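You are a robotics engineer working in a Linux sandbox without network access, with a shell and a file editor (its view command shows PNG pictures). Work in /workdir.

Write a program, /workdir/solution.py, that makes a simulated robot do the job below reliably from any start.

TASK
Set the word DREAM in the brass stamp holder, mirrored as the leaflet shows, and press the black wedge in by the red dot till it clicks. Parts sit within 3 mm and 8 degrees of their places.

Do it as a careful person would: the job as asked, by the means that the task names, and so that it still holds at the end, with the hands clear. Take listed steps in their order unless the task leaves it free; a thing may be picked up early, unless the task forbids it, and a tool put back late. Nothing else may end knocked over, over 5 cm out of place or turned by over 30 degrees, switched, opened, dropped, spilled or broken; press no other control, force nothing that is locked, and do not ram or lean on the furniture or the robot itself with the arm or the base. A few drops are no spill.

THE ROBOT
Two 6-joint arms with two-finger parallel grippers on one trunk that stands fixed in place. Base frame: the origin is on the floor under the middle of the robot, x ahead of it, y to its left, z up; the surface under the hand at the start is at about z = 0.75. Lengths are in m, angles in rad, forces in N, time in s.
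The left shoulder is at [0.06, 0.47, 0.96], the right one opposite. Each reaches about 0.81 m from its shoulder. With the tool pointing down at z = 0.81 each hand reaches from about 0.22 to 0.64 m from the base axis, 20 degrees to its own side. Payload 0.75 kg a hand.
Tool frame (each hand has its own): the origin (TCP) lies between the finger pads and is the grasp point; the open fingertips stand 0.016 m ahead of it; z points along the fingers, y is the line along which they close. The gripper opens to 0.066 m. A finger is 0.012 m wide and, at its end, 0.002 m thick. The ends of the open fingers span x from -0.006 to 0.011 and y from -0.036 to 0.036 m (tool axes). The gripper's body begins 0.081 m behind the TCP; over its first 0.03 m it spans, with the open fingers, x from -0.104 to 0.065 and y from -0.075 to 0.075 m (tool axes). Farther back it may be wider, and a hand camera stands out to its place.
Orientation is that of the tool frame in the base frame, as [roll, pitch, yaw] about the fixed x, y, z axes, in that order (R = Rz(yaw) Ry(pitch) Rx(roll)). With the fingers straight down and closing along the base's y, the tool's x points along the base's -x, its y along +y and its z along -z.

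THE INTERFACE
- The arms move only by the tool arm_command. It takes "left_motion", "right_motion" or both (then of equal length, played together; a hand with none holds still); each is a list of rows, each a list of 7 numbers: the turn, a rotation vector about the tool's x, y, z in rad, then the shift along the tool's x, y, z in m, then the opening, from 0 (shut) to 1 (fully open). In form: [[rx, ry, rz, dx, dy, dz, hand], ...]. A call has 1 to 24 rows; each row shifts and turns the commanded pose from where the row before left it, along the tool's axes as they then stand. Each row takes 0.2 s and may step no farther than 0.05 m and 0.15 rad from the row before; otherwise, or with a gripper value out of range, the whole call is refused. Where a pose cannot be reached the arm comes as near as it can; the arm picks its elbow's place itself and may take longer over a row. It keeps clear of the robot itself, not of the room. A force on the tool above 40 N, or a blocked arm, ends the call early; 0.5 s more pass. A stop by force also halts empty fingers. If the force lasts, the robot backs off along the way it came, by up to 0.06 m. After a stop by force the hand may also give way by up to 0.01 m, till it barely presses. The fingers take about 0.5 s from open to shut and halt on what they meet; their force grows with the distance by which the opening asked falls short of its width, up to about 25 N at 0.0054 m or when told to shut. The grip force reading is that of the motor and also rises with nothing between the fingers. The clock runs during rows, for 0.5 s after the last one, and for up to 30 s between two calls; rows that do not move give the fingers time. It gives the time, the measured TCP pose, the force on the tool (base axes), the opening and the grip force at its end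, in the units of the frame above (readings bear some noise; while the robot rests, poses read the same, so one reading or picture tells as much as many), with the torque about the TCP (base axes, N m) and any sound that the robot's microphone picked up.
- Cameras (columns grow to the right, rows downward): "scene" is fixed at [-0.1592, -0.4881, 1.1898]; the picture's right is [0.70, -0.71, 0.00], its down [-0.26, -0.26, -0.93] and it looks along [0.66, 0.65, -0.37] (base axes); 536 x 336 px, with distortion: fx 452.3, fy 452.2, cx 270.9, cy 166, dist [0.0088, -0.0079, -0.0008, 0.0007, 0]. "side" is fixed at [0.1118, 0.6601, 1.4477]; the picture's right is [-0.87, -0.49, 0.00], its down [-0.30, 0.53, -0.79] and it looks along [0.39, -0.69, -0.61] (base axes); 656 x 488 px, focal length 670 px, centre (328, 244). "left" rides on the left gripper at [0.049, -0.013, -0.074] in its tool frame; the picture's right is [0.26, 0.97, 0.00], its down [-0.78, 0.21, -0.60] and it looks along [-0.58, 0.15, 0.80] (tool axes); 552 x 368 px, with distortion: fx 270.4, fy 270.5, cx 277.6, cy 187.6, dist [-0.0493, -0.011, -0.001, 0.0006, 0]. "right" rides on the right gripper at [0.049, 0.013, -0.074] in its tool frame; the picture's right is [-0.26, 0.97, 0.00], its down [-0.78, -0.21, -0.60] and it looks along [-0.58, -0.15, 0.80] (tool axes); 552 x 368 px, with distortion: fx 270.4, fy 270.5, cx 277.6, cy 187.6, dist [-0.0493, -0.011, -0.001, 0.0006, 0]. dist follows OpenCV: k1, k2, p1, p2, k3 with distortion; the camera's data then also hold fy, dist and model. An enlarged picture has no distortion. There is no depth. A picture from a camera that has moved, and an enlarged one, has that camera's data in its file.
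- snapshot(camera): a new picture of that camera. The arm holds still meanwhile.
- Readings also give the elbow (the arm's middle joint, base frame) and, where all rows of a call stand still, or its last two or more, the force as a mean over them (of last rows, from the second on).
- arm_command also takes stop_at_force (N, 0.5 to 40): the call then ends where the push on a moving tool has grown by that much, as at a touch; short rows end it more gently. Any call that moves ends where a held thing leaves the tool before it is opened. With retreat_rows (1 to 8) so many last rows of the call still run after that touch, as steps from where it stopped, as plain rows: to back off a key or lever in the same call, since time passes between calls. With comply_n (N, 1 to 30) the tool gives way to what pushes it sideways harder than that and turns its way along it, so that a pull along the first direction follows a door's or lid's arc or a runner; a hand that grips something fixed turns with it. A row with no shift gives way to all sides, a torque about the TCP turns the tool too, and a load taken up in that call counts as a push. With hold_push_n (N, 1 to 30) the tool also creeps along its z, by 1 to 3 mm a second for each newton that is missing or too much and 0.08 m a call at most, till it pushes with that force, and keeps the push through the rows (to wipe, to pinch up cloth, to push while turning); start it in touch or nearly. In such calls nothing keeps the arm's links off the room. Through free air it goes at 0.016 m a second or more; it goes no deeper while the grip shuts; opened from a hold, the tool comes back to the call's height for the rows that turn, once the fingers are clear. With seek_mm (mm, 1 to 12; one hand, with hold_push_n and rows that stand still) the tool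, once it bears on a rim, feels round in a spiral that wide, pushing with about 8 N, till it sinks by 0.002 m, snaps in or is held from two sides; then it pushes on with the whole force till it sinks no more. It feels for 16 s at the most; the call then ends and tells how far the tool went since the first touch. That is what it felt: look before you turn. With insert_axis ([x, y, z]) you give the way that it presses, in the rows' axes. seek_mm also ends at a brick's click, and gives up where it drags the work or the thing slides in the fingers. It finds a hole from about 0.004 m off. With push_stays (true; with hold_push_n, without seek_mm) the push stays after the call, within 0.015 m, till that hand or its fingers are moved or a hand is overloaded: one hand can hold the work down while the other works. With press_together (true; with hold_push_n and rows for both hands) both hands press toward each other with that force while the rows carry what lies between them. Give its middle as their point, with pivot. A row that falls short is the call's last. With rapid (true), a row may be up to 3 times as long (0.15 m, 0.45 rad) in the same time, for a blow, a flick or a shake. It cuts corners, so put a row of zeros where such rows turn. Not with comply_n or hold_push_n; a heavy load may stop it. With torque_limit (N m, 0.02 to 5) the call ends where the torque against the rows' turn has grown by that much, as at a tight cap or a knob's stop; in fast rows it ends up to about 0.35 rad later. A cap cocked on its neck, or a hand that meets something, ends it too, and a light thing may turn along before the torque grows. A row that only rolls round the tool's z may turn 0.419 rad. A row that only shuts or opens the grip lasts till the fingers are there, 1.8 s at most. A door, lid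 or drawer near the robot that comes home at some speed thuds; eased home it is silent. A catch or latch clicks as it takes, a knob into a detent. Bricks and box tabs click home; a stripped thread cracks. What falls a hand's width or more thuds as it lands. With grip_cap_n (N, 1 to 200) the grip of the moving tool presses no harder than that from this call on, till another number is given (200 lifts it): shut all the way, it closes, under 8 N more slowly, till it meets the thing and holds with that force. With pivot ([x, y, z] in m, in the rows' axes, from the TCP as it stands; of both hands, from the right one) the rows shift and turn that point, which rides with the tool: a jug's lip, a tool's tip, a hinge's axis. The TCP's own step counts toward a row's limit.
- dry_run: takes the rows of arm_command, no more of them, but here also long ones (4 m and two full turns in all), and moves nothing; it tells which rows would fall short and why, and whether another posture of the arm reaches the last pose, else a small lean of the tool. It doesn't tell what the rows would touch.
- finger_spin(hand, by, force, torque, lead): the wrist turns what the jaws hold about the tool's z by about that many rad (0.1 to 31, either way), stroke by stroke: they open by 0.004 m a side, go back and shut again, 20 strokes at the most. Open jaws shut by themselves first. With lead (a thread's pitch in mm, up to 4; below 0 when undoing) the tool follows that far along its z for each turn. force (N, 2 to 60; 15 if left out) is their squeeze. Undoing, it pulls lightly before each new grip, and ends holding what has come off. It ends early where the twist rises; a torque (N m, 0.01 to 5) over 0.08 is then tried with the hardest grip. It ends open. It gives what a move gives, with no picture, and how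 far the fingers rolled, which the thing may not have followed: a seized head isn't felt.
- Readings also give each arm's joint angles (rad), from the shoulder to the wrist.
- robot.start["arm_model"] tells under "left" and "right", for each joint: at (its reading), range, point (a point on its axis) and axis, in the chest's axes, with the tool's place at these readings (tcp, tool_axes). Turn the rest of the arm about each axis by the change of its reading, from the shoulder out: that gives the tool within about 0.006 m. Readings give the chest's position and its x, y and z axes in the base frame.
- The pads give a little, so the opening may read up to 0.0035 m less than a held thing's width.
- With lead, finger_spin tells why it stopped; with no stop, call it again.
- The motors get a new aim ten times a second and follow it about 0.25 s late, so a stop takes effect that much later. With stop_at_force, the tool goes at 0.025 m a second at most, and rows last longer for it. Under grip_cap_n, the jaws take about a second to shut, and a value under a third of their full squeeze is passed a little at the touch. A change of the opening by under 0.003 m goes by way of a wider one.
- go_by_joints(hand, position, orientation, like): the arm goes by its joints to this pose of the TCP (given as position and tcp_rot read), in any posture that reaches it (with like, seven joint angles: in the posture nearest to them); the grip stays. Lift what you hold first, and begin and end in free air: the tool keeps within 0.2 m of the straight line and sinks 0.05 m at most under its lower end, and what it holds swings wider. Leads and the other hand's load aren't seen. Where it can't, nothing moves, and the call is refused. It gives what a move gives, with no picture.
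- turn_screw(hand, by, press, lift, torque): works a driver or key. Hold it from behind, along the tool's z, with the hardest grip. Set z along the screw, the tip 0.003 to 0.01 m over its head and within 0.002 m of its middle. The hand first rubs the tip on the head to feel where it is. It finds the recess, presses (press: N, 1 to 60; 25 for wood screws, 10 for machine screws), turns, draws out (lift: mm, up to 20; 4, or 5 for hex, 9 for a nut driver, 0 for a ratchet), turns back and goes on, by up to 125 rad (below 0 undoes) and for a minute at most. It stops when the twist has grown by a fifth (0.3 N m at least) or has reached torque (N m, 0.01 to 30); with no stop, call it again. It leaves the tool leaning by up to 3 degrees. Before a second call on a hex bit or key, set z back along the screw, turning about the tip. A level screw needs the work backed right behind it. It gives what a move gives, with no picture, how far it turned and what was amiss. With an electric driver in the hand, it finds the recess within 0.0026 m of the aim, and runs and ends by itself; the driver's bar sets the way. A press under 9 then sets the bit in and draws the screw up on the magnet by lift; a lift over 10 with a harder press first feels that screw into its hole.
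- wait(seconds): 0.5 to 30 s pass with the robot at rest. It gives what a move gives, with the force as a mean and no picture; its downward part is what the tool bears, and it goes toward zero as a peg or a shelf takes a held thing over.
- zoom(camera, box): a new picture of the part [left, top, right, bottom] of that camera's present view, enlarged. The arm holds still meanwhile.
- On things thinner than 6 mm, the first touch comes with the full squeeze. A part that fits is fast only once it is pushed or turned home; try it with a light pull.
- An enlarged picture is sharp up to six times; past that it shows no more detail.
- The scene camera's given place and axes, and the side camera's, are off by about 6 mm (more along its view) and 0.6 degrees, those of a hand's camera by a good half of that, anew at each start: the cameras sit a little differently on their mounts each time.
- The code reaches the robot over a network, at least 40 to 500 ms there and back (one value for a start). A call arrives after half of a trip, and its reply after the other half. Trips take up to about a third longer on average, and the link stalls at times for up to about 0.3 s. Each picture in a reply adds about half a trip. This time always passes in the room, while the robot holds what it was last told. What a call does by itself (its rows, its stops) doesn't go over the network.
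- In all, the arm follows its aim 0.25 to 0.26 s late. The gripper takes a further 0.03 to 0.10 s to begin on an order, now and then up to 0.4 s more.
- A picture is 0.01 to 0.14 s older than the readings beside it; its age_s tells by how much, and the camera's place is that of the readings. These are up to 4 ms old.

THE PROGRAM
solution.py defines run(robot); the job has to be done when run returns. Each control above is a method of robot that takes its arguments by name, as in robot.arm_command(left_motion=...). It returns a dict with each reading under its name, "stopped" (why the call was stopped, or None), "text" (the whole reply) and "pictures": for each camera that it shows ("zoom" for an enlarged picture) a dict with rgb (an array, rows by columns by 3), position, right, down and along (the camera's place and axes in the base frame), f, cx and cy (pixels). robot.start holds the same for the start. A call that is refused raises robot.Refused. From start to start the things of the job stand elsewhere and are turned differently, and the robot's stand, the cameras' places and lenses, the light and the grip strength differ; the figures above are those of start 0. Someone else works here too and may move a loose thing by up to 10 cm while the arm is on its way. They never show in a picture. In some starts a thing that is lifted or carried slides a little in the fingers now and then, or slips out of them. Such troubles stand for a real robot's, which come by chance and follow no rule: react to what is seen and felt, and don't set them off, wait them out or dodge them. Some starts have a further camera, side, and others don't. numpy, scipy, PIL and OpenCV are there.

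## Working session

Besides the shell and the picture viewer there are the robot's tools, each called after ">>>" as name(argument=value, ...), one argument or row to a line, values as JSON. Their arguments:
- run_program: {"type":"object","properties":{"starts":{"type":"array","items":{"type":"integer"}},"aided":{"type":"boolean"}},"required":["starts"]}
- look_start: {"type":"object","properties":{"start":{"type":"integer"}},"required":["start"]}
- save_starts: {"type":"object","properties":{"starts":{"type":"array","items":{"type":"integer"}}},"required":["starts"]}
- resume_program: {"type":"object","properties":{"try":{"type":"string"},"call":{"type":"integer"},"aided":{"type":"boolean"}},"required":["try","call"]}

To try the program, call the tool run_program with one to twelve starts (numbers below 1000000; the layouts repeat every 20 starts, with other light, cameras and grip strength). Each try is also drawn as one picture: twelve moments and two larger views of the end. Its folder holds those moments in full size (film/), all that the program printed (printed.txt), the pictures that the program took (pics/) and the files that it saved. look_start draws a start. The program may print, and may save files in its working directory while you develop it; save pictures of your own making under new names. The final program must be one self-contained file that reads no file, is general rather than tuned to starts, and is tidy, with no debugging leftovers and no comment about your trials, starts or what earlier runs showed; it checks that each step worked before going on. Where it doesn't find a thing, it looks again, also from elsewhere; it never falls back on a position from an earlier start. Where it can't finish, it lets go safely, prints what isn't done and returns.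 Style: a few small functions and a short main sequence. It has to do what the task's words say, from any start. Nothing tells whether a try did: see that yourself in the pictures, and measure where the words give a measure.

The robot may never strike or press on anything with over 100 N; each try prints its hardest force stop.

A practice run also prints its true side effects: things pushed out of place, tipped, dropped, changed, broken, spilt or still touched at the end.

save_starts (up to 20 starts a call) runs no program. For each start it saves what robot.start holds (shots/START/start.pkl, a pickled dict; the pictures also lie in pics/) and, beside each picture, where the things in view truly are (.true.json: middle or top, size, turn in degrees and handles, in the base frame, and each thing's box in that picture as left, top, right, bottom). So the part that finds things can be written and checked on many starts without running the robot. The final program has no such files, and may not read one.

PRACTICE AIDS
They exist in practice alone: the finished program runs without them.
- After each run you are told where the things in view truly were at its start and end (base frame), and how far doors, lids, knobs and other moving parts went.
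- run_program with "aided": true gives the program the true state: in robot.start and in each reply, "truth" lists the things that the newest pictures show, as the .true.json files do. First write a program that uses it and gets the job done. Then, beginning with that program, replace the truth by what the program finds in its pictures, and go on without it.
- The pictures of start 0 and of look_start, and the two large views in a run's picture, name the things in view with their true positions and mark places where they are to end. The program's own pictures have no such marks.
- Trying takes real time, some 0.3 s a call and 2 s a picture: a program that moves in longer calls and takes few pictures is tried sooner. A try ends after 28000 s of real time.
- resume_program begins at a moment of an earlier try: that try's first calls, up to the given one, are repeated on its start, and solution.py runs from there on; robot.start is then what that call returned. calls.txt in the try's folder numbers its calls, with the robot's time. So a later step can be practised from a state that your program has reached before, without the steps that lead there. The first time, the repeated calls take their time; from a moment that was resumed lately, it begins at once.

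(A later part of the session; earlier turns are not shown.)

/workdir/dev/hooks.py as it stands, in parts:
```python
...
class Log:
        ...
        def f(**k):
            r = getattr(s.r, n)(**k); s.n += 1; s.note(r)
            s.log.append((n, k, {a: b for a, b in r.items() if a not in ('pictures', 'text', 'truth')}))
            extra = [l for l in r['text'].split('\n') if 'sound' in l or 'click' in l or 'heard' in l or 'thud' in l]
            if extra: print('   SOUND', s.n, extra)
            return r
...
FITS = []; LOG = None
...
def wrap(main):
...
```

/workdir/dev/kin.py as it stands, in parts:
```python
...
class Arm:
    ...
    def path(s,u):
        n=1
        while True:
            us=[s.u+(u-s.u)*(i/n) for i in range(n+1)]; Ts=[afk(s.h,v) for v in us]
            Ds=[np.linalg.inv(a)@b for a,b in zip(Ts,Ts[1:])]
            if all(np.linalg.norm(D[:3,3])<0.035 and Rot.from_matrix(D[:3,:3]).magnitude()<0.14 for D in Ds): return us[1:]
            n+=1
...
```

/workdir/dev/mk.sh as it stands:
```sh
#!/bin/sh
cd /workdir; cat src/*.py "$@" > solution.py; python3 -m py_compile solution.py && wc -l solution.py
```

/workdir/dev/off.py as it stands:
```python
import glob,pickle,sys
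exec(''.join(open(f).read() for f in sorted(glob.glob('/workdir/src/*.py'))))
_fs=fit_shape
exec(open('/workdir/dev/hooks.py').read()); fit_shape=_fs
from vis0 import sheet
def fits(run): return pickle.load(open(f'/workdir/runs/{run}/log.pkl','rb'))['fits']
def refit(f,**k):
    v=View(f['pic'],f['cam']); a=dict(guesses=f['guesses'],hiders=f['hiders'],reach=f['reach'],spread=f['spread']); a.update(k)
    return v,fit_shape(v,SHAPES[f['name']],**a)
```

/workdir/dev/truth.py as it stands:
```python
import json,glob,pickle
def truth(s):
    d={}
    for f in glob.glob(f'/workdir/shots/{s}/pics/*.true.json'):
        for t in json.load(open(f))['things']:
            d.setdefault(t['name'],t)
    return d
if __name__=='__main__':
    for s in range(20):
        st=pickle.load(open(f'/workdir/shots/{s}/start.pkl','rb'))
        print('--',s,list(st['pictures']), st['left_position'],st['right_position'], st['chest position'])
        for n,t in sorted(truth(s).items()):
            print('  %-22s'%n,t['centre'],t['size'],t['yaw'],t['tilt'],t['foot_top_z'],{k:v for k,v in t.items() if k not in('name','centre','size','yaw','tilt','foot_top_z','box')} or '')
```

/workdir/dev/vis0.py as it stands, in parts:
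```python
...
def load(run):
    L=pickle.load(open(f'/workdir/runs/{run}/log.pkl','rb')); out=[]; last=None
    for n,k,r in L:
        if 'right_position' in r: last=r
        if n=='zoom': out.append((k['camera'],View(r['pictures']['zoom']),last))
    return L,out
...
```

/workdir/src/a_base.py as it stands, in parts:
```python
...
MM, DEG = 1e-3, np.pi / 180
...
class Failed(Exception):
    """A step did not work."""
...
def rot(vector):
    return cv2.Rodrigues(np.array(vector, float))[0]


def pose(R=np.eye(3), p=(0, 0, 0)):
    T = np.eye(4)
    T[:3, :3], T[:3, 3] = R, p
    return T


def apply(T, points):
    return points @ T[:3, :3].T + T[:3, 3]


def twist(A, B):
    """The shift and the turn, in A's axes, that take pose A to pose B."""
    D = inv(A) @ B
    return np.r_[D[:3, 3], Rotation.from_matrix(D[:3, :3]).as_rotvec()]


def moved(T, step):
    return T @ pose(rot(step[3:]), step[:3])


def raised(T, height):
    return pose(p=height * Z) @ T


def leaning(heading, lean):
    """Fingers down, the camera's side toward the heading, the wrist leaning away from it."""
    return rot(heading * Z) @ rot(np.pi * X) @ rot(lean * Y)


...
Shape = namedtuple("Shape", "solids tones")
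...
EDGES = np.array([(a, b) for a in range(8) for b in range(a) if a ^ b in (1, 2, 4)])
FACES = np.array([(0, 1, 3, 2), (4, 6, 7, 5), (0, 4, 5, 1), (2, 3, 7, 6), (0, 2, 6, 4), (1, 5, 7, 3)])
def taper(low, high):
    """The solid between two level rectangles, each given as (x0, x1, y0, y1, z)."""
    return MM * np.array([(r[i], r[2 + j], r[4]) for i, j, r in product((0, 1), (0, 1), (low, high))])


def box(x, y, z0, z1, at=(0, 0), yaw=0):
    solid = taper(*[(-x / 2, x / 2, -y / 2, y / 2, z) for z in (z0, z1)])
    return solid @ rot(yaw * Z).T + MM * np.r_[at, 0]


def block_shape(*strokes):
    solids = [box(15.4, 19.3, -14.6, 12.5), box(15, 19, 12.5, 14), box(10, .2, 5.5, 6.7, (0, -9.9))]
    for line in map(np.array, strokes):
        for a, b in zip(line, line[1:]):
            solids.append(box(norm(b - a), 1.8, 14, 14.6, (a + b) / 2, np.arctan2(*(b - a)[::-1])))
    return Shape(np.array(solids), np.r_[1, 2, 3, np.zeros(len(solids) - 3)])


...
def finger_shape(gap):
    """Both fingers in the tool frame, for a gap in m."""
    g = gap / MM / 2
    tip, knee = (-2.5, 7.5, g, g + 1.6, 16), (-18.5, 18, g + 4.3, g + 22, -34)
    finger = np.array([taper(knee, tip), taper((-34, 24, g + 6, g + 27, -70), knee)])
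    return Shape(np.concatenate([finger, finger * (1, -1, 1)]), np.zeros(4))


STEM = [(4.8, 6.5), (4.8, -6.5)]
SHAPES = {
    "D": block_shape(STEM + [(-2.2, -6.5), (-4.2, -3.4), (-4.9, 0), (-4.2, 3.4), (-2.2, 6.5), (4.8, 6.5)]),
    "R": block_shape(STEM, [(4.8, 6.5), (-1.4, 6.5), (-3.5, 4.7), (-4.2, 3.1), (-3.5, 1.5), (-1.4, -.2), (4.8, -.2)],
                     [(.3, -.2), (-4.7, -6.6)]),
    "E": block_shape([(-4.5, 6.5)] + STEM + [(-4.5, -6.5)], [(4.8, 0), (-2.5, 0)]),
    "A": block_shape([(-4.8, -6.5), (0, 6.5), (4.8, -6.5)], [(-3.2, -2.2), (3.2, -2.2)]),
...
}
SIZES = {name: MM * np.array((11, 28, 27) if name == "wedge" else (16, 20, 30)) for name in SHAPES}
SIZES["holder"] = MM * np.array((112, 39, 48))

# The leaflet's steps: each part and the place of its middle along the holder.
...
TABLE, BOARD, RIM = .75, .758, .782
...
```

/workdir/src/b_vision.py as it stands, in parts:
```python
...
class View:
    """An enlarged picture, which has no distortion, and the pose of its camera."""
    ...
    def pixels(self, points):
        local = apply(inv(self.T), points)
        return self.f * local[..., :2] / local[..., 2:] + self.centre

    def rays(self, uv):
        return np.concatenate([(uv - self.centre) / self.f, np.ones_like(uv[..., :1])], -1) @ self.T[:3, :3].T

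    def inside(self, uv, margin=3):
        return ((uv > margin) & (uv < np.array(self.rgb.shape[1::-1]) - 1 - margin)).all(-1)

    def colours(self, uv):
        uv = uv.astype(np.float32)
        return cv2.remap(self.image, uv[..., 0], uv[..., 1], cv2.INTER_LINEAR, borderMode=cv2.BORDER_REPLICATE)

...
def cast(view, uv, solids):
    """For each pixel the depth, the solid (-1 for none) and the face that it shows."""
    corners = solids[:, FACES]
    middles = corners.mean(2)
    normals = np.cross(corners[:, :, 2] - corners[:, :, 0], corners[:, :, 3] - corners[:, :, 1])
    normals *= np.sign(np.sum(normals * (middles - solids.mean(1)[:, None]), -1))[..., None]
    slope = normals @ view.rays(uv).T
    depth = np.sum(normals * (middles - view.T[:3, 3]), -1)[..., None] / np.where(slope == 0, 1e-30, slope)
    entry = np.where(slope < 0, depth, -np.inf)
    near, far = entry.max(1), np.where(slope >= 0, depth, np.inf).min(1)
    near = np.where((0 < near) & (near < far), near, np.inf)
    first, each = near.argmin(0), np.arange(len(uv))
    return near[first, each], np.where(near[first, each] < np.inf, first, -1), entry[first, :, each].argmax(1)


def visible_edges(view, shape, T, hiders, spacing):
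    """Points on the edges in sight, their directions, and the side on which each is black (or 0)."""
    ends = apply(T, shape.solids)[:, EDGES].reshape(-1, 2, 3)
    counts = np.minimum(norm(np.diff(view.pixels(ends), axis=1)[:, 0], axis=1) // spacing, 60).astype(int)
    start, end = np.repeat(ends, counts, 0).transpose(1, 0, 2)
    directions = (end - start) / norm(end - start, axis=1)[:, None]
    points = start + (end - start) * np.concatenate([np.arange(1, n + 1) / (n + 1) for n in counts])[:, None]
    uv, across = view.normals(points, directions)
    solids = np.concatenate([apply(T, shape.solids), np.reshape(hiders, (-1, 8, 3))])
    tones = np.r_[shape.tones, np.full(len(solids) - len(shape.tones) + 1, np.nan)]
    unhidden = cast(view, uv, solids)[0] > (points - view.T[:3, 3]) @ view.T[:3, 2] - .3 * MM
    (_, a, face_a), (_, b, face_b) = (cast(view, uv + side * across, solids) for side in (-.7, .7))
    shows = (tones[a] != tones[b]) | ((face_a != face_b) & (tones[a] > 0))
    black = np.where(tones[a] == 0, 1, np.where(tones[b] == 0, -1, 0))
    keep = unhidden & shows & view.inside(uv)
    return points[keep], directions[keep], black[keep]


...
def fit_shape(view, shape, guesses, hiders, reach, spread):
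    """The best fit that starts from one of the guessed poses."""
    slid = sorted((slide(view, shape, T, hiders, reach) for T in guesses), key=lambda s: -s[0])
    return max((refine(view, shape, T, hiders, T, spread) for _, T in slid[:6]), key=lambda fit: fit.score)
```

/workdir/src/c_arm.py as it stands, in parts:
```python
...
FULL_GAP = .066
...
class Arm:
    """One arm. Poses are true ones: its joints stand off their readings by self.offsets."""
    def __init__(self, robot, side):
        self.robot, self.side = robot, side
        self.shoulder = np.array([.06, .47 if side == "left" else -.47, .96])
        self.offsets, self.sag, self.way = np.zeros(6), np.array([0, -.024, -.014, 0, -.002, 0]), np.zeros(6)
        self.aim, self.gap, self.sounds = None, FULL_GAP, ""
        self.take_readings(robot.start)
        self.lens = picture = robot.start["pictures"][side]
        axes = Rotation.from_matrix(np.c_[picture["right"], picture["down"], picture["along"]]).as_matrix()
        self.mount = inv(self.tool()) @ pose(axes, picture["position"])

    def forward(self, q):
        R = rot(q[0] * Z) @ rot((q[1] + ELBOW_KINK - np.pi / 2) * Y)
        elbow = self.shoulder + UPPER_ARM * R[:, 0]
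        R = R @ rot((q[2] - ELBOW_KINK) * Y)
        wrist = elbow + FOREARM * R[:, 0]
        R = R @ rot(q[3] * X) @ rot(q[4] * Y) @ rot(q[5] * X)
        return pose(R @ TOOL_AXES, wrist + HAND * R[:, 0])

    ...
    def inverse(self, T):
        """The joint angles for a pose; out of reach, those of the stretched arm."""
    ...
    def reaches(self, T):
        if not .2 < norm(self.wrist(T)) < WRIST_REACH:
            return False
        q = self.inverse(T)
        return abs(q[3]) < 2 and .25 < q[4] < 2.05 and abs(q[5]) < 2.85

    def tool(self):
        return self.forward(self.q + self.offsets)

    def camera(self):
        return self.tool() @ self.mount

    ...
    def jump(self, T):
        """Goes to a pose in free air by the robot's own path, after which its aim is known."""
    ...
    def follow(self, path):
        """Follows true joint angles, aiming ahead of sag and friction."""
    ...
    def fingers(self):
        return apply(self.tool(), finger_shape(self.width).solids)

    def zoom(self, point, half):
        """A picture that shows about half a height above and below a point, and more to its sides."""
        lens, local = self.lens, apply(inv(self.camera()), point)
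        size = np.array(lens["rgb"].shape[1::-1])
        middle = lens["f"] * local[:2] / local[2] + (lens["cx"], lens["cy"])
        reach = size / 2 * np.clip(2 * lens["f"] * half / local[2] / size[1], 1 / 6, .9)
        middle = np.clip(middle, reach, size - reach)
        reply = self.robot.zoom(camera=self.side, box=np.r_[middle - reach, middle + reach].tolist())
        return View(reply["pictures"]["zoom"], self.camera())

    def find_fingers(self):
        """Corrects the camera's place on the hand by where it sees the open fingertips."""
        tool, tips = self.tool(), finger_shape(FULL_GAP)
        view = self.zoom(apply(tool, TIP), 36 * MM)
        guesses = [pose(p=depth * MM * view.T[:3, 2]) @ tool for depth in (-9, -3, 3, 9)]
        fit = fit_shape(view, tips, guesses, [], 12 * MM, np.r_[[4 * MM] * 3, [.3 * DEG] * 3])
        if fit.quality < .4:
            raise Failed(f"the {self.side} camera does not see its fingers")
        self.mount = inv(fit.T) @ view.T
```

View /workdir/view/a.png

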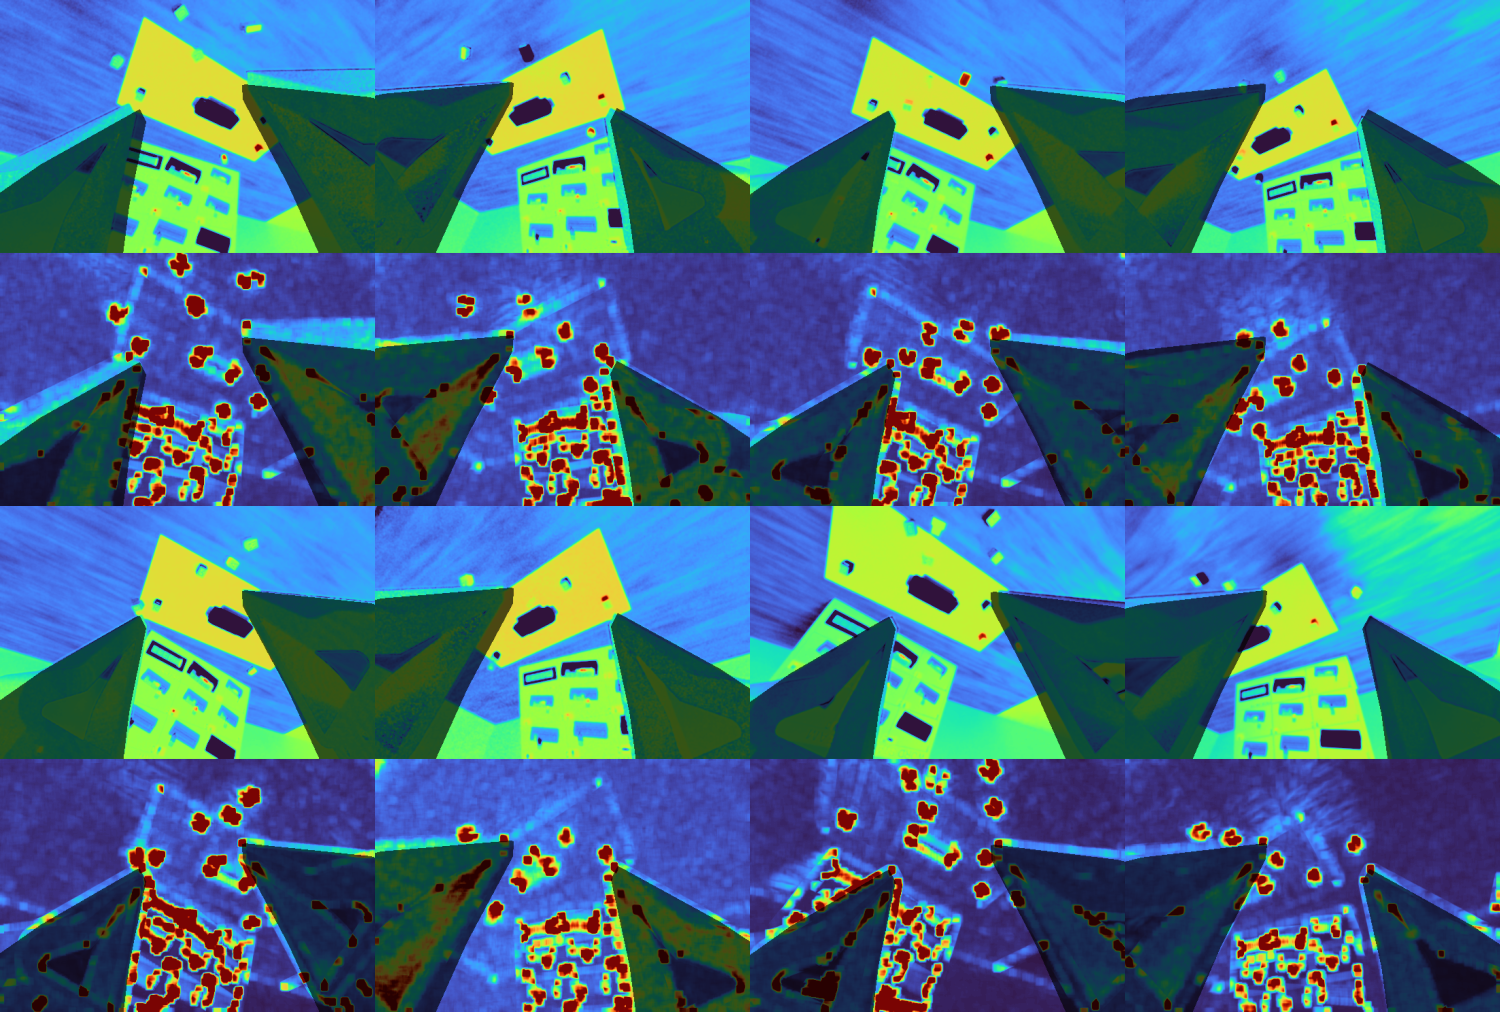

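```bash
cd /workdir && cat > dev/t22.py <<'E'
import sys; sys.path.insert(0,'dev')
from off import *
from truth import truth
ims=[]
for s in (1,7,8,12,16,11):
    st=pickle.load(open(f'shots/{s}/start.pkl','rb')); t=truth(s)['stamp leaflet']; print(s,t['centre'],t['size'],t['yaw'],t['tilt'],list(st['pictures']))
    T=pose(rot(t['yaw']*DEG*Z),[*t['centre'][:2],TABLE])
    for c in ('side','scene'):
        if c not in st['pictures'] or len(ims)>=6: continue
        p=st['pictures'][c]; v=View(p,pose(np.c_[p['right'],p['down'],p['along']],p['position'])); im=v.rgb.copy()
        P=np.array([[-210,-96,0],[210,-96,0],[210,45,265],[-210,45,265],[-210,-96,0],[-210,96,0],[210,96,0],[210,-96,0]])*MM
        cv2.polylines(im,[v.pixels(apply(T,P)).round().astype(np.int32)],False,(255,0,0),1)
        P=np.array([[.17,-.5,.75],[.17,.5,.75],[.17,.5,.83],[.17,-.5,.83]])
        for a,b in ((0,1),(2,3)):
            L=np.linspace(P[a],P[b],30); L=L[(L-v.T[:3,3])@v.T[:3,2]>.1]
            cv2.polylines(im,[v.pixels(L).round().astype(np.int32)],False,(0,255,0),1)
        ims.append(cv2.resize(im,(520,380)))
cv2.imwrite('view/a.png',np.vstack([np.hstack(ims[k:k+3]) for k in range(0,6,3)])[...,::-1])
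E
python3 dev/t22.py
```

```text
1 [0.74, -0.174, 0.883] [0.42, 0.193, 0.265] -85.0 0 ['scene', 'right', 'left', 'side']
7 [0.778, -0.014, 0.883] [0.42, 0.193, 0.265] -81.0 0 ['scene', 'right', 'left', 'side']
8 [0.762, 0.103, 0.883] [0.42, 0.193, 0.265] -98.0 0 ['scene', 'right', 'left', 'side']
12 [0.77, 0.003, 0.883] [0.42, 0.193, 0.265] -101.0 0 ['scene', 'right', 'left', 'side']
16 [0.777, 0.019, 0.883] [0.42, 0.193, 0.265] -100.0 0 ['scene', 'right', 'left', 'side']
11 [0.745, 0.045, 0.883] [0.42, 0.193, 0.265] -94.0 0 ['scene', 'right', 'left', 'side']
```

View /workdir/view/a.png

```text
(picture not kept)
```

```bash
cd /workdir
python3 - <<'E'
import re
p='/workdir/src/a_base.py'; s=open(p).read()
s=s.replace('''SIZES = {name: MM * np.array((11, 28, 27) if name == "wedge" else (16, 20, 30)) for name in SHAPES}
SIZES["holder"] = MM * np.array((112, 39, 48))
''','''PARTS = [name for name in SHAPES if name != "holder"]
SIZES = {name: MM * np.array((11, 28, 27) if name == "wedge" else (16, 20, 30)) for name in PARTS}
PLAIN_BLOCK = Shape(np.array([box(15.4, 19.3, -14.3, 14.3)]), np.ones(1))

# Plain solids that stand for things when it comes to bumping into them or hiding others.
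OUTLINES = {name: SHAPES[name].solids[:2] for name in PARTS}
OUTLINES["holder"] = np.array([box(112, 39, -24, 0), box(134, 60, -24, -18)])
OUTLINES["leaflet"] = np.array([taper((-210, 210, -96, 96, 0), (-210, 210, 41, 47, 265))])
ROBOT_STAND = taper((-300, 185, -900, 900, 700), (-300, 185, -900, 900, 835))
GRIPPER_BODY = np.array([box(70, 150, -111, -81), box(90, 90, -230, -111),
                         taper((25, 66, -26, 26, -95), (38, 57, -26, 26, -67)),
                         taper((-125, -30, -30, 30, -150), (-102, -30, -30, 30, -95))])
''')
s=s.replace('''def block_shape(*strokes):''','''def planes(solids):
    """The outward normals of the solids' faces and their distances from the origin."""
    corners = solids[:, FACES]
    middles = corners.mean(2)
    normals = np.cross(corners[:, :, 2] - corners[:, :, 0], corners[:, :, 3] - corners[:, :, 1])
    normals *= np.sign(np.sum(normals * (middles - solids.mean(1)[:, None]), -1))[..., None]
    normals /= norm(normals, axis=-1, keepdims=True)
    return normals, np.sum(normals * middles, -1)


def clearance(these, those):
    """The least distance between two sets of solids, or somewhat less."""
    def apart(a, b):
        normals, distances = planes(a)
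        heights = (normals @ b.reshape(-1, 3).T).reshape(len(a), 6, len(b), 8)
        return (heights.min(3) - distances[..., None]).max(1)
    return np.maximum(apart(these, those), apart(those, these).T).min()


def block_shape(*strokes):''')
open(p,'w').write(s)
p='/workdir/src/b_vision.py'; s=open(p).read()
s=s.replace('''    corners = solids[:, FACES]
    middles = corners.mean(2)
    normals = np.cross(corners[:, :, 2] - corners[:, :, 0], corners[:, :, 3] - corners[:, :, 1])
    normals *= np.sign(np.sum(normals * (middles - solids.mean(1)[:, None]), -1))[..., None]
    slope = normals @ view.rays(uv).T
    depth = np.sum(normals * (middles - view.T[:3, 3]), -1)[..., None] / np.where(slope == 0, 1e-30, slope)
''','''    normals, distances = planes(solids)
    slope = normals @ view.rays(uv).T
    depth = (distances - normals @ view.T[:3, 3])[..., None] / np.where(slope == 0, 1e-30, slope)
''')
s=s.replace("return self.f * local[..., :2] / local[..., 2:] + self.centre","return self.f * local[..., :2] / np.maximum(local[..., 2:], 1e-3) + self.centre")
s=s.replace('''    counts = np.minimum(''','''    counts = np.minimum(''')
open(p,'w').write(s)
p='/workdir/src/c_arm.py'; s=open(p).read()
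s=s.replace('''        self.aim, self.gap, self.sounds = None, FULL_GAP, ""
''','''        self.aim, self.gap, self.load = None, FULL_GAP, None    # load: a part's name and its pose in the hand
''')
s=s.replace('''    def zoom(self, point, half):
        """A picture that shows about half a height above and below a point, and more to its sides."""
        lens, local = self.lens, apply(inv(self.camera()), point)
        size = np.array(lens["rgb"].shape[1::-1])
        middle = lens["f"] * local[:2] / local[2] + (lens["cx"], lens["cy"])
        reach = size / 2 * np.clip(2 * lens["f"] * half / local[2] / size[1], 1 / 6, .9)
''','''    def zoom(self, point, half):
        """A picture that shows about half a height above and below a point, and more to its sides."""
        lens, local = self.lens, apply(inv(self.camera()), point)
        size = np.array(lens["rgb"].shape[1::-1])
        middle = lens["f"] * local[:2] / local[2] + (lens["cx"], lens["cy"])
        reach = size / 2 * np.clip(2 * lens["f"] * half / local[2] / size[1], 1 / 6, 1)
''')
s=s.replace('''    def find_fingers(self):''','''    def wide_view(self):
        return self.zoom(apply(self.camera(), Z), 1)

    def find_fingers(self):''')
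open(p,'w').write(s)
E
cat > src/d_scene.py <<'E'


# ---------------------------------------------------------------- what is where

LOOSE, TIGHT = np.repeat([6 * MM, 2.5 * DEG], 3), np.repeat([3 * MM, 1 * DEG], 3)
FAIR_FIT = .45


def stance(T):
    """The axis of a thing, as (index, sign), that points most nearly up."""
    axis = np.argmax(abs(T[2, :3]))
    return axis, np.sign(T[2, axis])


class Bench:
    """The arms, the poses of the things, and a Kalman filter for the arms' offsets and the holder."""

    def __init__(self, robot):
        self.arms = self.right, self.left = Arm(robot, "right"), Arm(robot, "left")
        self.poses, self.done = {}, []
        self.state = np.zeros(15)    # offsets of the right and the left arm; the holder's x, y and yaw
        self.doubt = np.diag(np.r_[np.tile([1, 1.5, 2, 3, 3, 3], 2) * DEG, .1, .1, .3] ** 2)

    def floor(self, point):
        x, y, _ = apply(inv(self.poses["holder"]), point)
        return BOARD if abs(x) < .23 and abs(y) < .1 else TABLE

    def resting(self, name, T):
        """The nearest pose in which a part rests flat on the board or the table."""
        axis, sign = stance(T)
        level = rot(np.cross(sign * T[:3, axis], Z)) @ T[:3, :3]
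        return pose(level, (*T[:2, 3], self.floor(T[:3, 3]) + SIZES[name][axis] / 2))

    def solids(self, but=None):
        things = [apply(T, OUTLINES[name]) for name, T in self.poses.items() if name != but]
        return np.concatenate([[ROBOT_STAND], *things])

    def obstacles(self, but=None):
        """All that a hand can bump into. The board and the table may be nearly touched."""
        floors = [box(4000, 4000, 0, TABLE / MM - 3)]
        if "holder" in self.poses:
            floors.append(apply(self.poses["holder"], box(460, 200, -50, -27)))
        return np.concatenate([floors, self.solids(but)])

    def hiders(self, arm, name, point):
        """The fingers and the other things that stand near a point."""
        near = [solid for solid in self.solids(name) if norm(solid.mean(0) - point) < .09]
        return [*arm.fingers(), *near]

    def look(self, arm, name, reach, spread):
        """Fits a thing in a new picture of the place where it is thought to be."""
        T = self.poses[name]
        view = arm.zoom(T[:3, 3], reach + (.05 if name == "holder" else .025))
        return fit_shape(view, SHAPES[name], [T], self.hiders(arm, name, T[:3, 3]), reach, spread)

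    def learn(self, arm, name, T):
        """Corrects the arm's offsets by how far a thing seen at T is from resting flat, and notes its pose."""
        seen, own = inv(arm.tool()) @ T, slice(0, 6) if arm is self.right else slice(6, 12)
        holder = lambda x: pose(rot(x[14] * Z), (x[12], x[13], RIM))

        def miss(x):
            T = arm.forward(arm.q + x[own]) @ seen
            return twist(holder(x) if name == "holder" else self.resting(name, T), T)

        far = norm(seen[:3, 3])
        noise = np.diag(np.repeat([1.5 * MM + .012 * far, .7 * DEG + (name != "holder") * 6 * DEG * far], 3) ** 2)
        self.doubt[own, own] += np.eye(6) * (.1 * DEG) ** 2
        x = self.state
        for _ in range(3):
            J = np.array([miss(x + 1e-5 * unit) - miss(x) for unit in np.eye(15)]).T / 1e-5
            surprise, weight = miss(x) + J @ (self.state - x), inv(J @ self.doubt @ J.T + noise)
            gain = self.doubt @ J.T @ weight
            x = self.state - gain @ surprise
        if surprise @ weight @ surprise < 25:
            self.state, self.doubt = x, self.doubt - gain @ J @ self.doubt
            self.right.offsets, self.left.offsets, self.poses["holder"] = x[:6], x[6:12], holder(x)
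        if name != "holder":
            self.poses[name] = self.resting(name, arm.tool() @ seen)
        return arm.tool() @ seen

    def travel(self, arm, goal):
        """Takes the hand to these joint angles, arching over whatever is in the way."""
        start, obstacles = arm.q + arm.offsets, self.obstacles()
        body = np.concatenate([hand_solids(arm.gap if arm.load is None else arm.width),
                               apply(arm.load[1], OUTLINES[arm.load[0]]) if arm.load else np.empty((0, 8, 3))])
        room = lambda q: clearance(apply(arm.forward(q), body), obstacles)
        along = np.linspace(0, 1, int(np.max(abs(goal - start) * (30, 30, 20, 8, 8, 7.5))) + 4)[1:, None]
        needed = np.minimum(30 * MM, np.minimum(room(start) + .1 * along, room(goal) + .1 * (1 - along)) - 3 * MM)
        for arch in 0, .06, .12, .2, .3, .45, .6:
            path = start + along * (goal - start) + np.sin(np.pi * along) ** .5 * (0, -arch, arch / 2, 0, 0, 0)
            if all(room(q) > least for q, least in zip(path, needed)):
                return arm.follow(path)
        raise Failed(f"no free way for the {arm.side} arm")

    def take_turn(self, arm):
        """Parks the other arm out of the way."""
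        other = self.left if arm is self.right else self.right
        if norm(other.tool()[:3, 3] - other.parking[:3, 3]) > .06:
            self.travel(other, other.inverse(other.parking))
E
cat > src/e_survey.py <<'E'


# ---------------------------------------------------------------- finding things

HALF_TURNS = [pose(rot(np.pi * axis)) for axis in (0 * X, Z, X, Y)]
STANCES = [rot(np.pi / 2 * axis) for axis in (0 * X, X, Y, -X, -Y, 2 * X)]
TABLE_GRID = np.stack(np.meshgrid(np.arange(.19, .8, .0015), np.arange(-.5, .48, .0015), TABLE + .018), -1)[:, :, 0]


def find_border(arm, view, pairs, xs, ys, yaws):
    """The pose on the table at which the first point of each pair looks bluest beside the second."""
    blueness = np.log((view.image[..., 2] + 4) / (view.image[..., 0] + 4))
    for finger in arm.fingers():
        hull = cv2.convexHull(view.pixels(finger).clip(-9999, 9999).astype(np.int32))
        blueness[cv2.dilate(cv2.fillConvexPoly(np.zeros(blueness.shape, np.uint8), hull, 1), None, iterations=6) > 0] = np.nan
    places, found = np.array(list(product(xs, ys, [TABLE]))), []
    for yaw in yaws:
        uv = view.pixels(MM * np.reshape(pairs, (-1, 3)) @ rot(yaw * Z).T + places[:, None]).astype(np.float32)
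        seen = cv2.remap(blueness, uv[..., 0], uv[..., 1], cv2.INTER_NEAREST, borderValue=np.nan)
        scores = np.nansum(np.clip(seen[:, ::2] - seen[:, 1::2], -.3, .3), 1) / .3 / len(pairs)
        found.append((scores.max(), pose(rot(yaw * Z), places[scores.argmax()])))
    return max(found, key=lambda f: f[0])


def find_holder(bench, arm, view):
    """Finds the grey board, then the holder at its middle."""
    pairs = [[(x, s * 80, 8), (x, s * 120, 0)] for x in range(-200, 201, 40) for s in (-1, 1)]
    pairs += [[(s * 210, y, 8), (s * 250, y, 0)] for y in range(-75, 76, 30) for s in (-1, 1)]
    pairs += [[(1.7 * x, s * 55, 8), (x, s * 10, 25)] for x in range(-48, 49, 12) for s in (-1, 1)]
    yaws = np.arange(-125, -54, 5) * DEG
    _, T = find_border(arm, view, pairs, np.arange(.3, .75, .01), np.arange(-.35, .35, .01), yaws)
    T = raised(T, RIM - TABLE)
    guesses = [moved(T, np.r_[0, 0, dz, 0, 0, turn * DEG]) for dz in (-.02, 0, .02) for turn in (-7, 0, 7)]
    fit = fit_shape(arm.zoom(T[:3, 3], .08), SHAPES["holder"], guesses, arm.fingers(), .03, 2 * LOOSE)
    if fit.quality > FAIR_FIT:
        if "holder" not in bench.poses:
            bench.state[12:] = *fit.T[:2, 3], np.arctan2(fit.T[1, 0], fit.T[0, 0])
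        bench.learn(arm, "holder", fit.T)
    return fit.quality > FAIR_FIT


def find_leaflet(arm, view):
    pairs = [[(x, -92, 7), (x, -104, 0)] for x in range(-200, 201, 20)]
    pairs += [[(s * 203, -96 + .53 * z, z), (s * 218, -96 + .53 * z, z)] for z in range(10, 90, 10) for s in (-1, 1)]
    yaws = np.arange(-112, -67, 2) * DEG
    return find_border(arm, view, pairs, np.arange(.62, .95, .005), np.arange(-.35, .35, .008), yaws)


def strange_spots(bench, arm, view):
    """Places where the picture shows something small that is none of the known things."""
    above = np.log(view.colours(view.pixels(TABLE_GRID)) + 10)
    strength = cv2.blur(sum(cv2.cornerMinEigenVal(channel, 11) for channel in cv2.split(above)), (9, 9))
    peaks = (strength == cv2.dilate(strength, np.ones((15, 15)))) & (strength > SPOT_STRENGTH)
    for point in TABLE_GRID[peaks][np.argsort(-strength[peaks])]:
        around = lambda radius: view.pixels(point + radius * np.array([X, Y, -X, -Y, X + Y, X - Y, Y - X, -X - Y]))
        in_sight = view.inside(around(.014)).all() and (cast(view, around(.012), arm.fingers())[1] < 0).all()
        if in_sight and (cast(view, around(.005), bench.solids())[1] < 0).all():
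            yield point


SPOT_STRENGTH = .002
LOOKOUT_SPINS = 0, .9, -.9, 1.9, -1.9


def lookout(arm, spin):
    q = arm.inverse(pose(leaning(0, 0), (.39, np.sign(arm.shoulder[1]) * .15, 1.05)))
    return np.r_[q[:5], spin]
E
python3 - <<'E'
p='/workdir/src/c_arm.py'; s=open(p).read()
s=s.replace('''        self.offsets, self.sag,''','''        self.parking = pose(leaning(np.pi, 0), (.3, .85 * self.shoulder[1], 1))
        self.offsets, self.sag,''')
open(p,'w').write(s)
p='/workdir/src/a_base.py'; s=open(p).read()
s=s.replace('''STEM = [''','''def hand_solids(gap):
    return np.concatenate([finger_shape(gap).solids, GRIPPER_BODY])


STEM = [''')
open(p,'w').write(s)
E
cat > dev/t23.py <<'E'
import sys; sys.path.insert(0,'dev')
from off import *
from truth import truth
class Rb: pass
ims=[]
for s in (3,6,12,17):
    r=Rb(); r.start=pickle.load(open(f'shots/{s}/start.pkl','rb')); B=Bench(r); tr=truth(s)
    for k,w in enumerate(pickle.load(open(f'runs/011_start{s}/wide.pkl','rb'))):
        if k not in (0,5): continue
        A=getattr(B,w['side']); A.q=w['q']; A.width=w['width']; v=View(w['pic'],A.camera())
        A.zoom=lambda p,h:View(w['pic'],A.camera())
        t=time.time(); ok=find_holder(B,A,v); t1=time.time(); v.T=A.camera()
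        sc,L=find_leaflet(A,v); B.poses['leaflet']=L; t2=time.time()
        im=v.rgb.copy()
        if ok:
            for sol in B.solids()[1:]:
                for a,b in EDGES: cv2.line(im,*[tuple(x) for x in v.pixels(sol[[a,b]]).astype(int).tolist()],(255,0,0),1)
            for p in strange_spots(B,A,v): cv2.circle(im,tuple(v.pixels(p).astype(int).tolist()),9,(0,255,0),1)
        print(s,k,ok,B.state[12:].round(3),tr['brass stamp holder']['centre'],'leaf %.2f'%sc,L[:2,3].round(3),round(np.arctan2(L[1,0],L[0,0])/DEG),'%.1f %.1f %.1f'%(t1-t,t2-t1,time.time()-t2))
        ims.append(cv2.resize(im,None,fx=.7,fy=.7,interpolation=cv2.INTER_AREA))
cv2.imwrite('view/a.png',np.vstack([np.hstack(ims[k:k+4]) for k in range(0,8,4)])[...,::-1])
E
python3 dev/t23.py
```

```text
3 0 True [ 0.486 -0.052 -1.563] [0.505, -0.01, 0.77] leaf 0.65 [ 0.765 -0.054] -84 0.7 0.9 0.1
3 5 True [ 0.492 -0.042 -1.602] [0.505, -0.01, 0.77] leaf 0.72 [ 0.775 -0.038] -86 0.7 0.8 0.1
6 0 True [ 0.522 -0.055 -1.626] [0.555, -0.06, 0.77] leaf 0.65 [ 0.785 -0.046] -98 0.7 0.9 0.1
6 5 True [ 0.528 -0.064 -1.616] [0.555, -0.06, 0.77] leaf 0.74 [ 0.8   -0.054] -94 0.6 0.8 0.1
12 0 True [ 0.488 -0.005 -1.549] [0.505, -0.01, 0.77] leaf 0.78 [0.745 0.01 ] -100 0.7 0.8 0.1
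12 5 True [ 0.498 -0.011 -1.565] [0.505, -0.01, 0.77] leaf 0.65 [0.765 0.002] -100 0.7 0.8 0.1
17 0 True [ 0.494 -0.118 -1.64 ] [0.505, -0.11, 0.77] leaf 0.86 [ 0.755 -0.15 ] -102 0.7 0.9 0.1
17 5 False [ 0.494 -0.118 -1.64 ] [0.505, -0.11, 0.77] leaf 0.97 [ 0.775 -0.118] -98 0.6 0.9 0.0
```

View /workdir/view/a.png

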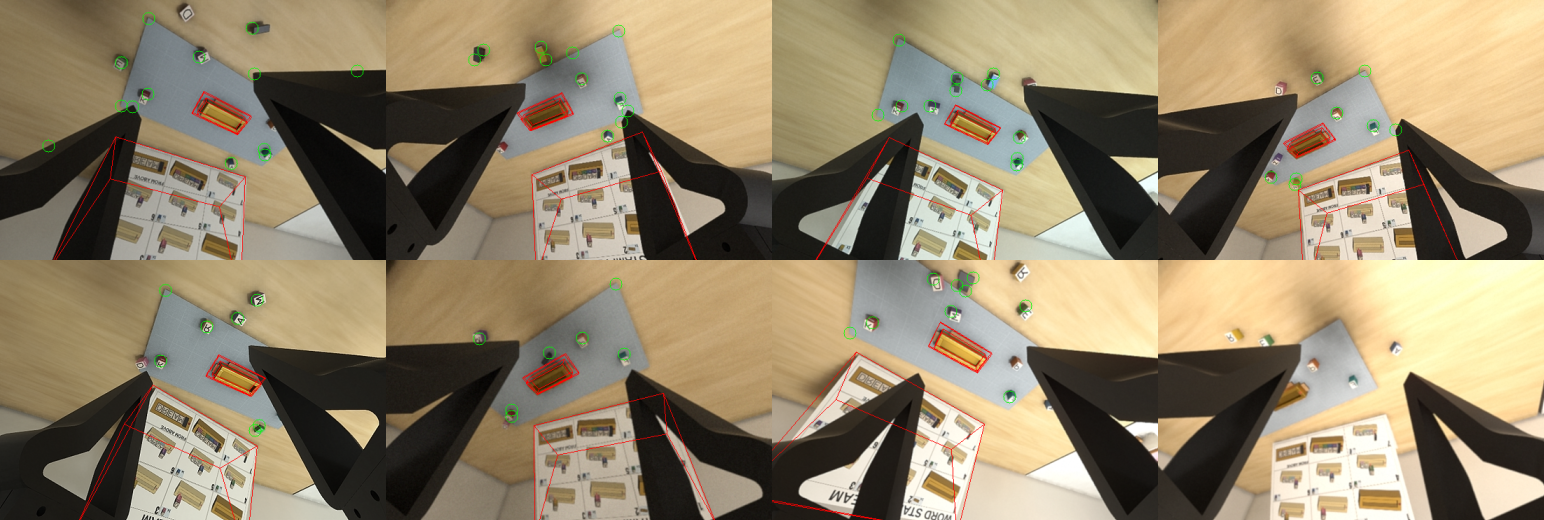

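```bash
cd /workdir && python3 - <<'E'
p='/workdir/src/d_scene.py'; s=open(p).read()
s=s.replace('''            self.state, self.doubt = x, self.doubt - gain @ J @ self.doubt
            self.right.offsets, self.left.offsets, self.poses["holder"] = x[:6], x[6:12], holder(x)
''','''            shift = holder(x) @ inv(holder(self.state))
            self.poses = {**{thing: shift @ T for thing, T in self.poses.items()}, "holder": holder(x)}
            self.state, self.doubt = x, self.doubt - gain @ J @ self.doubt
            self.right.offsets, self.left.offsets = x[:6], x[6:12]
''')
open(p,'w').write(s)
E
cat >> src/e_survey.py <<'E'


def calibrate(bench, arm):
    """Finds the holder and the leaflet, and learns the arm's offsets from several views of the holder."""
    bench.take_turn(arm)
    for spin in LOOKOUT_SPINS:
        bench.travel(arm, lookout(arm, spin))
        if spin == 0:
            arm.find_fingers()
        view = arm.wide_view()
        if find_holder(bench, arm, view):
            break
    else:
        raise Failed("the holder is not in sight")
    view.T = arm.camera()
    bench.poses["leaflet"] = find_leaflet(arm, view)[1]
    for turn, lean in (180, -25), (40, 35), (-40, 35):
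        middle = bench.poses["holder"][:3, 3]
        R = leaning(np.arctan2(*(middle - arm.shoulder)[1::-1]) + turn * DEG, lean * DEG)
        views = [pose(R, middle - R @ (-.08 * far, 0, far)) for far in (.13, .17, .21, .25)]
        for T in [T for T in views if arm.reaches(T)][:1]:
            bench.travel(arm, arm.inverse(T))
            fit = bench.look(arm, "holder", .025, 1.5 * LOOSE)
            if fit.quality > FAIR_FIT:
                bench.learn(arm, "holder", fit.T)
E
cat > dev/exp10.py <<'E'
def main(R):
    B=Bench(R); out=[]
    for A in B.arms: A.jump(A.parking)
    for A in B.arms[::-1]:
        calibrate(B,A); print(A.side,B.state[12:].round(3),(A.offsets/DEG).round(1))
    for A in B.arms:
        B.take_turn(A)
        for spin in LOOKOUT_SPINS:
            B.travel(A,lookout(A,spin)); v=A.wide_view()
            above = np.log(v.colours(v.pixels(TABLE_GRID)) + 10)
            strength = cv2.blur(sum(cv2.cornerMinEigenVal(channel, 11) for channel in cv2.split(above)), (9, 9))
            pic=lambda v:dict(png=cv2.imencode('.png',v.rgb)[1],f=v.f,cx=v.centre[0]+.5,cy=v.centre[1]+.5)
            base=dict(side=A.side,spin=spin,cam=v.T,fingers=A.fingers(),poses=dict(B.poses))
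            out.append(dict(base,pic=pic(v),point=None)); done=[]
            for p in strange_spots(B,A,v):
                if any(norm(p-d)<.02 for d in done): continue
                done.append(p); k=np.unravel_index(norm(TABLE_GRID-p,axis=-1).argmin(),strength.shape)
                out.append(dict(base,pic=pic(A.zoom(p,.035)),point=p,strength=strength[k]))
    pickle.dump(out,open('spots.pkl','wb')); print(len(out),[round(f['fit'][1],2) for f in FITS])
run=wrap(main)
E
dev/mk.sh dev/hooks.py dev/exp10.py
```

```text
735 solution.py
```

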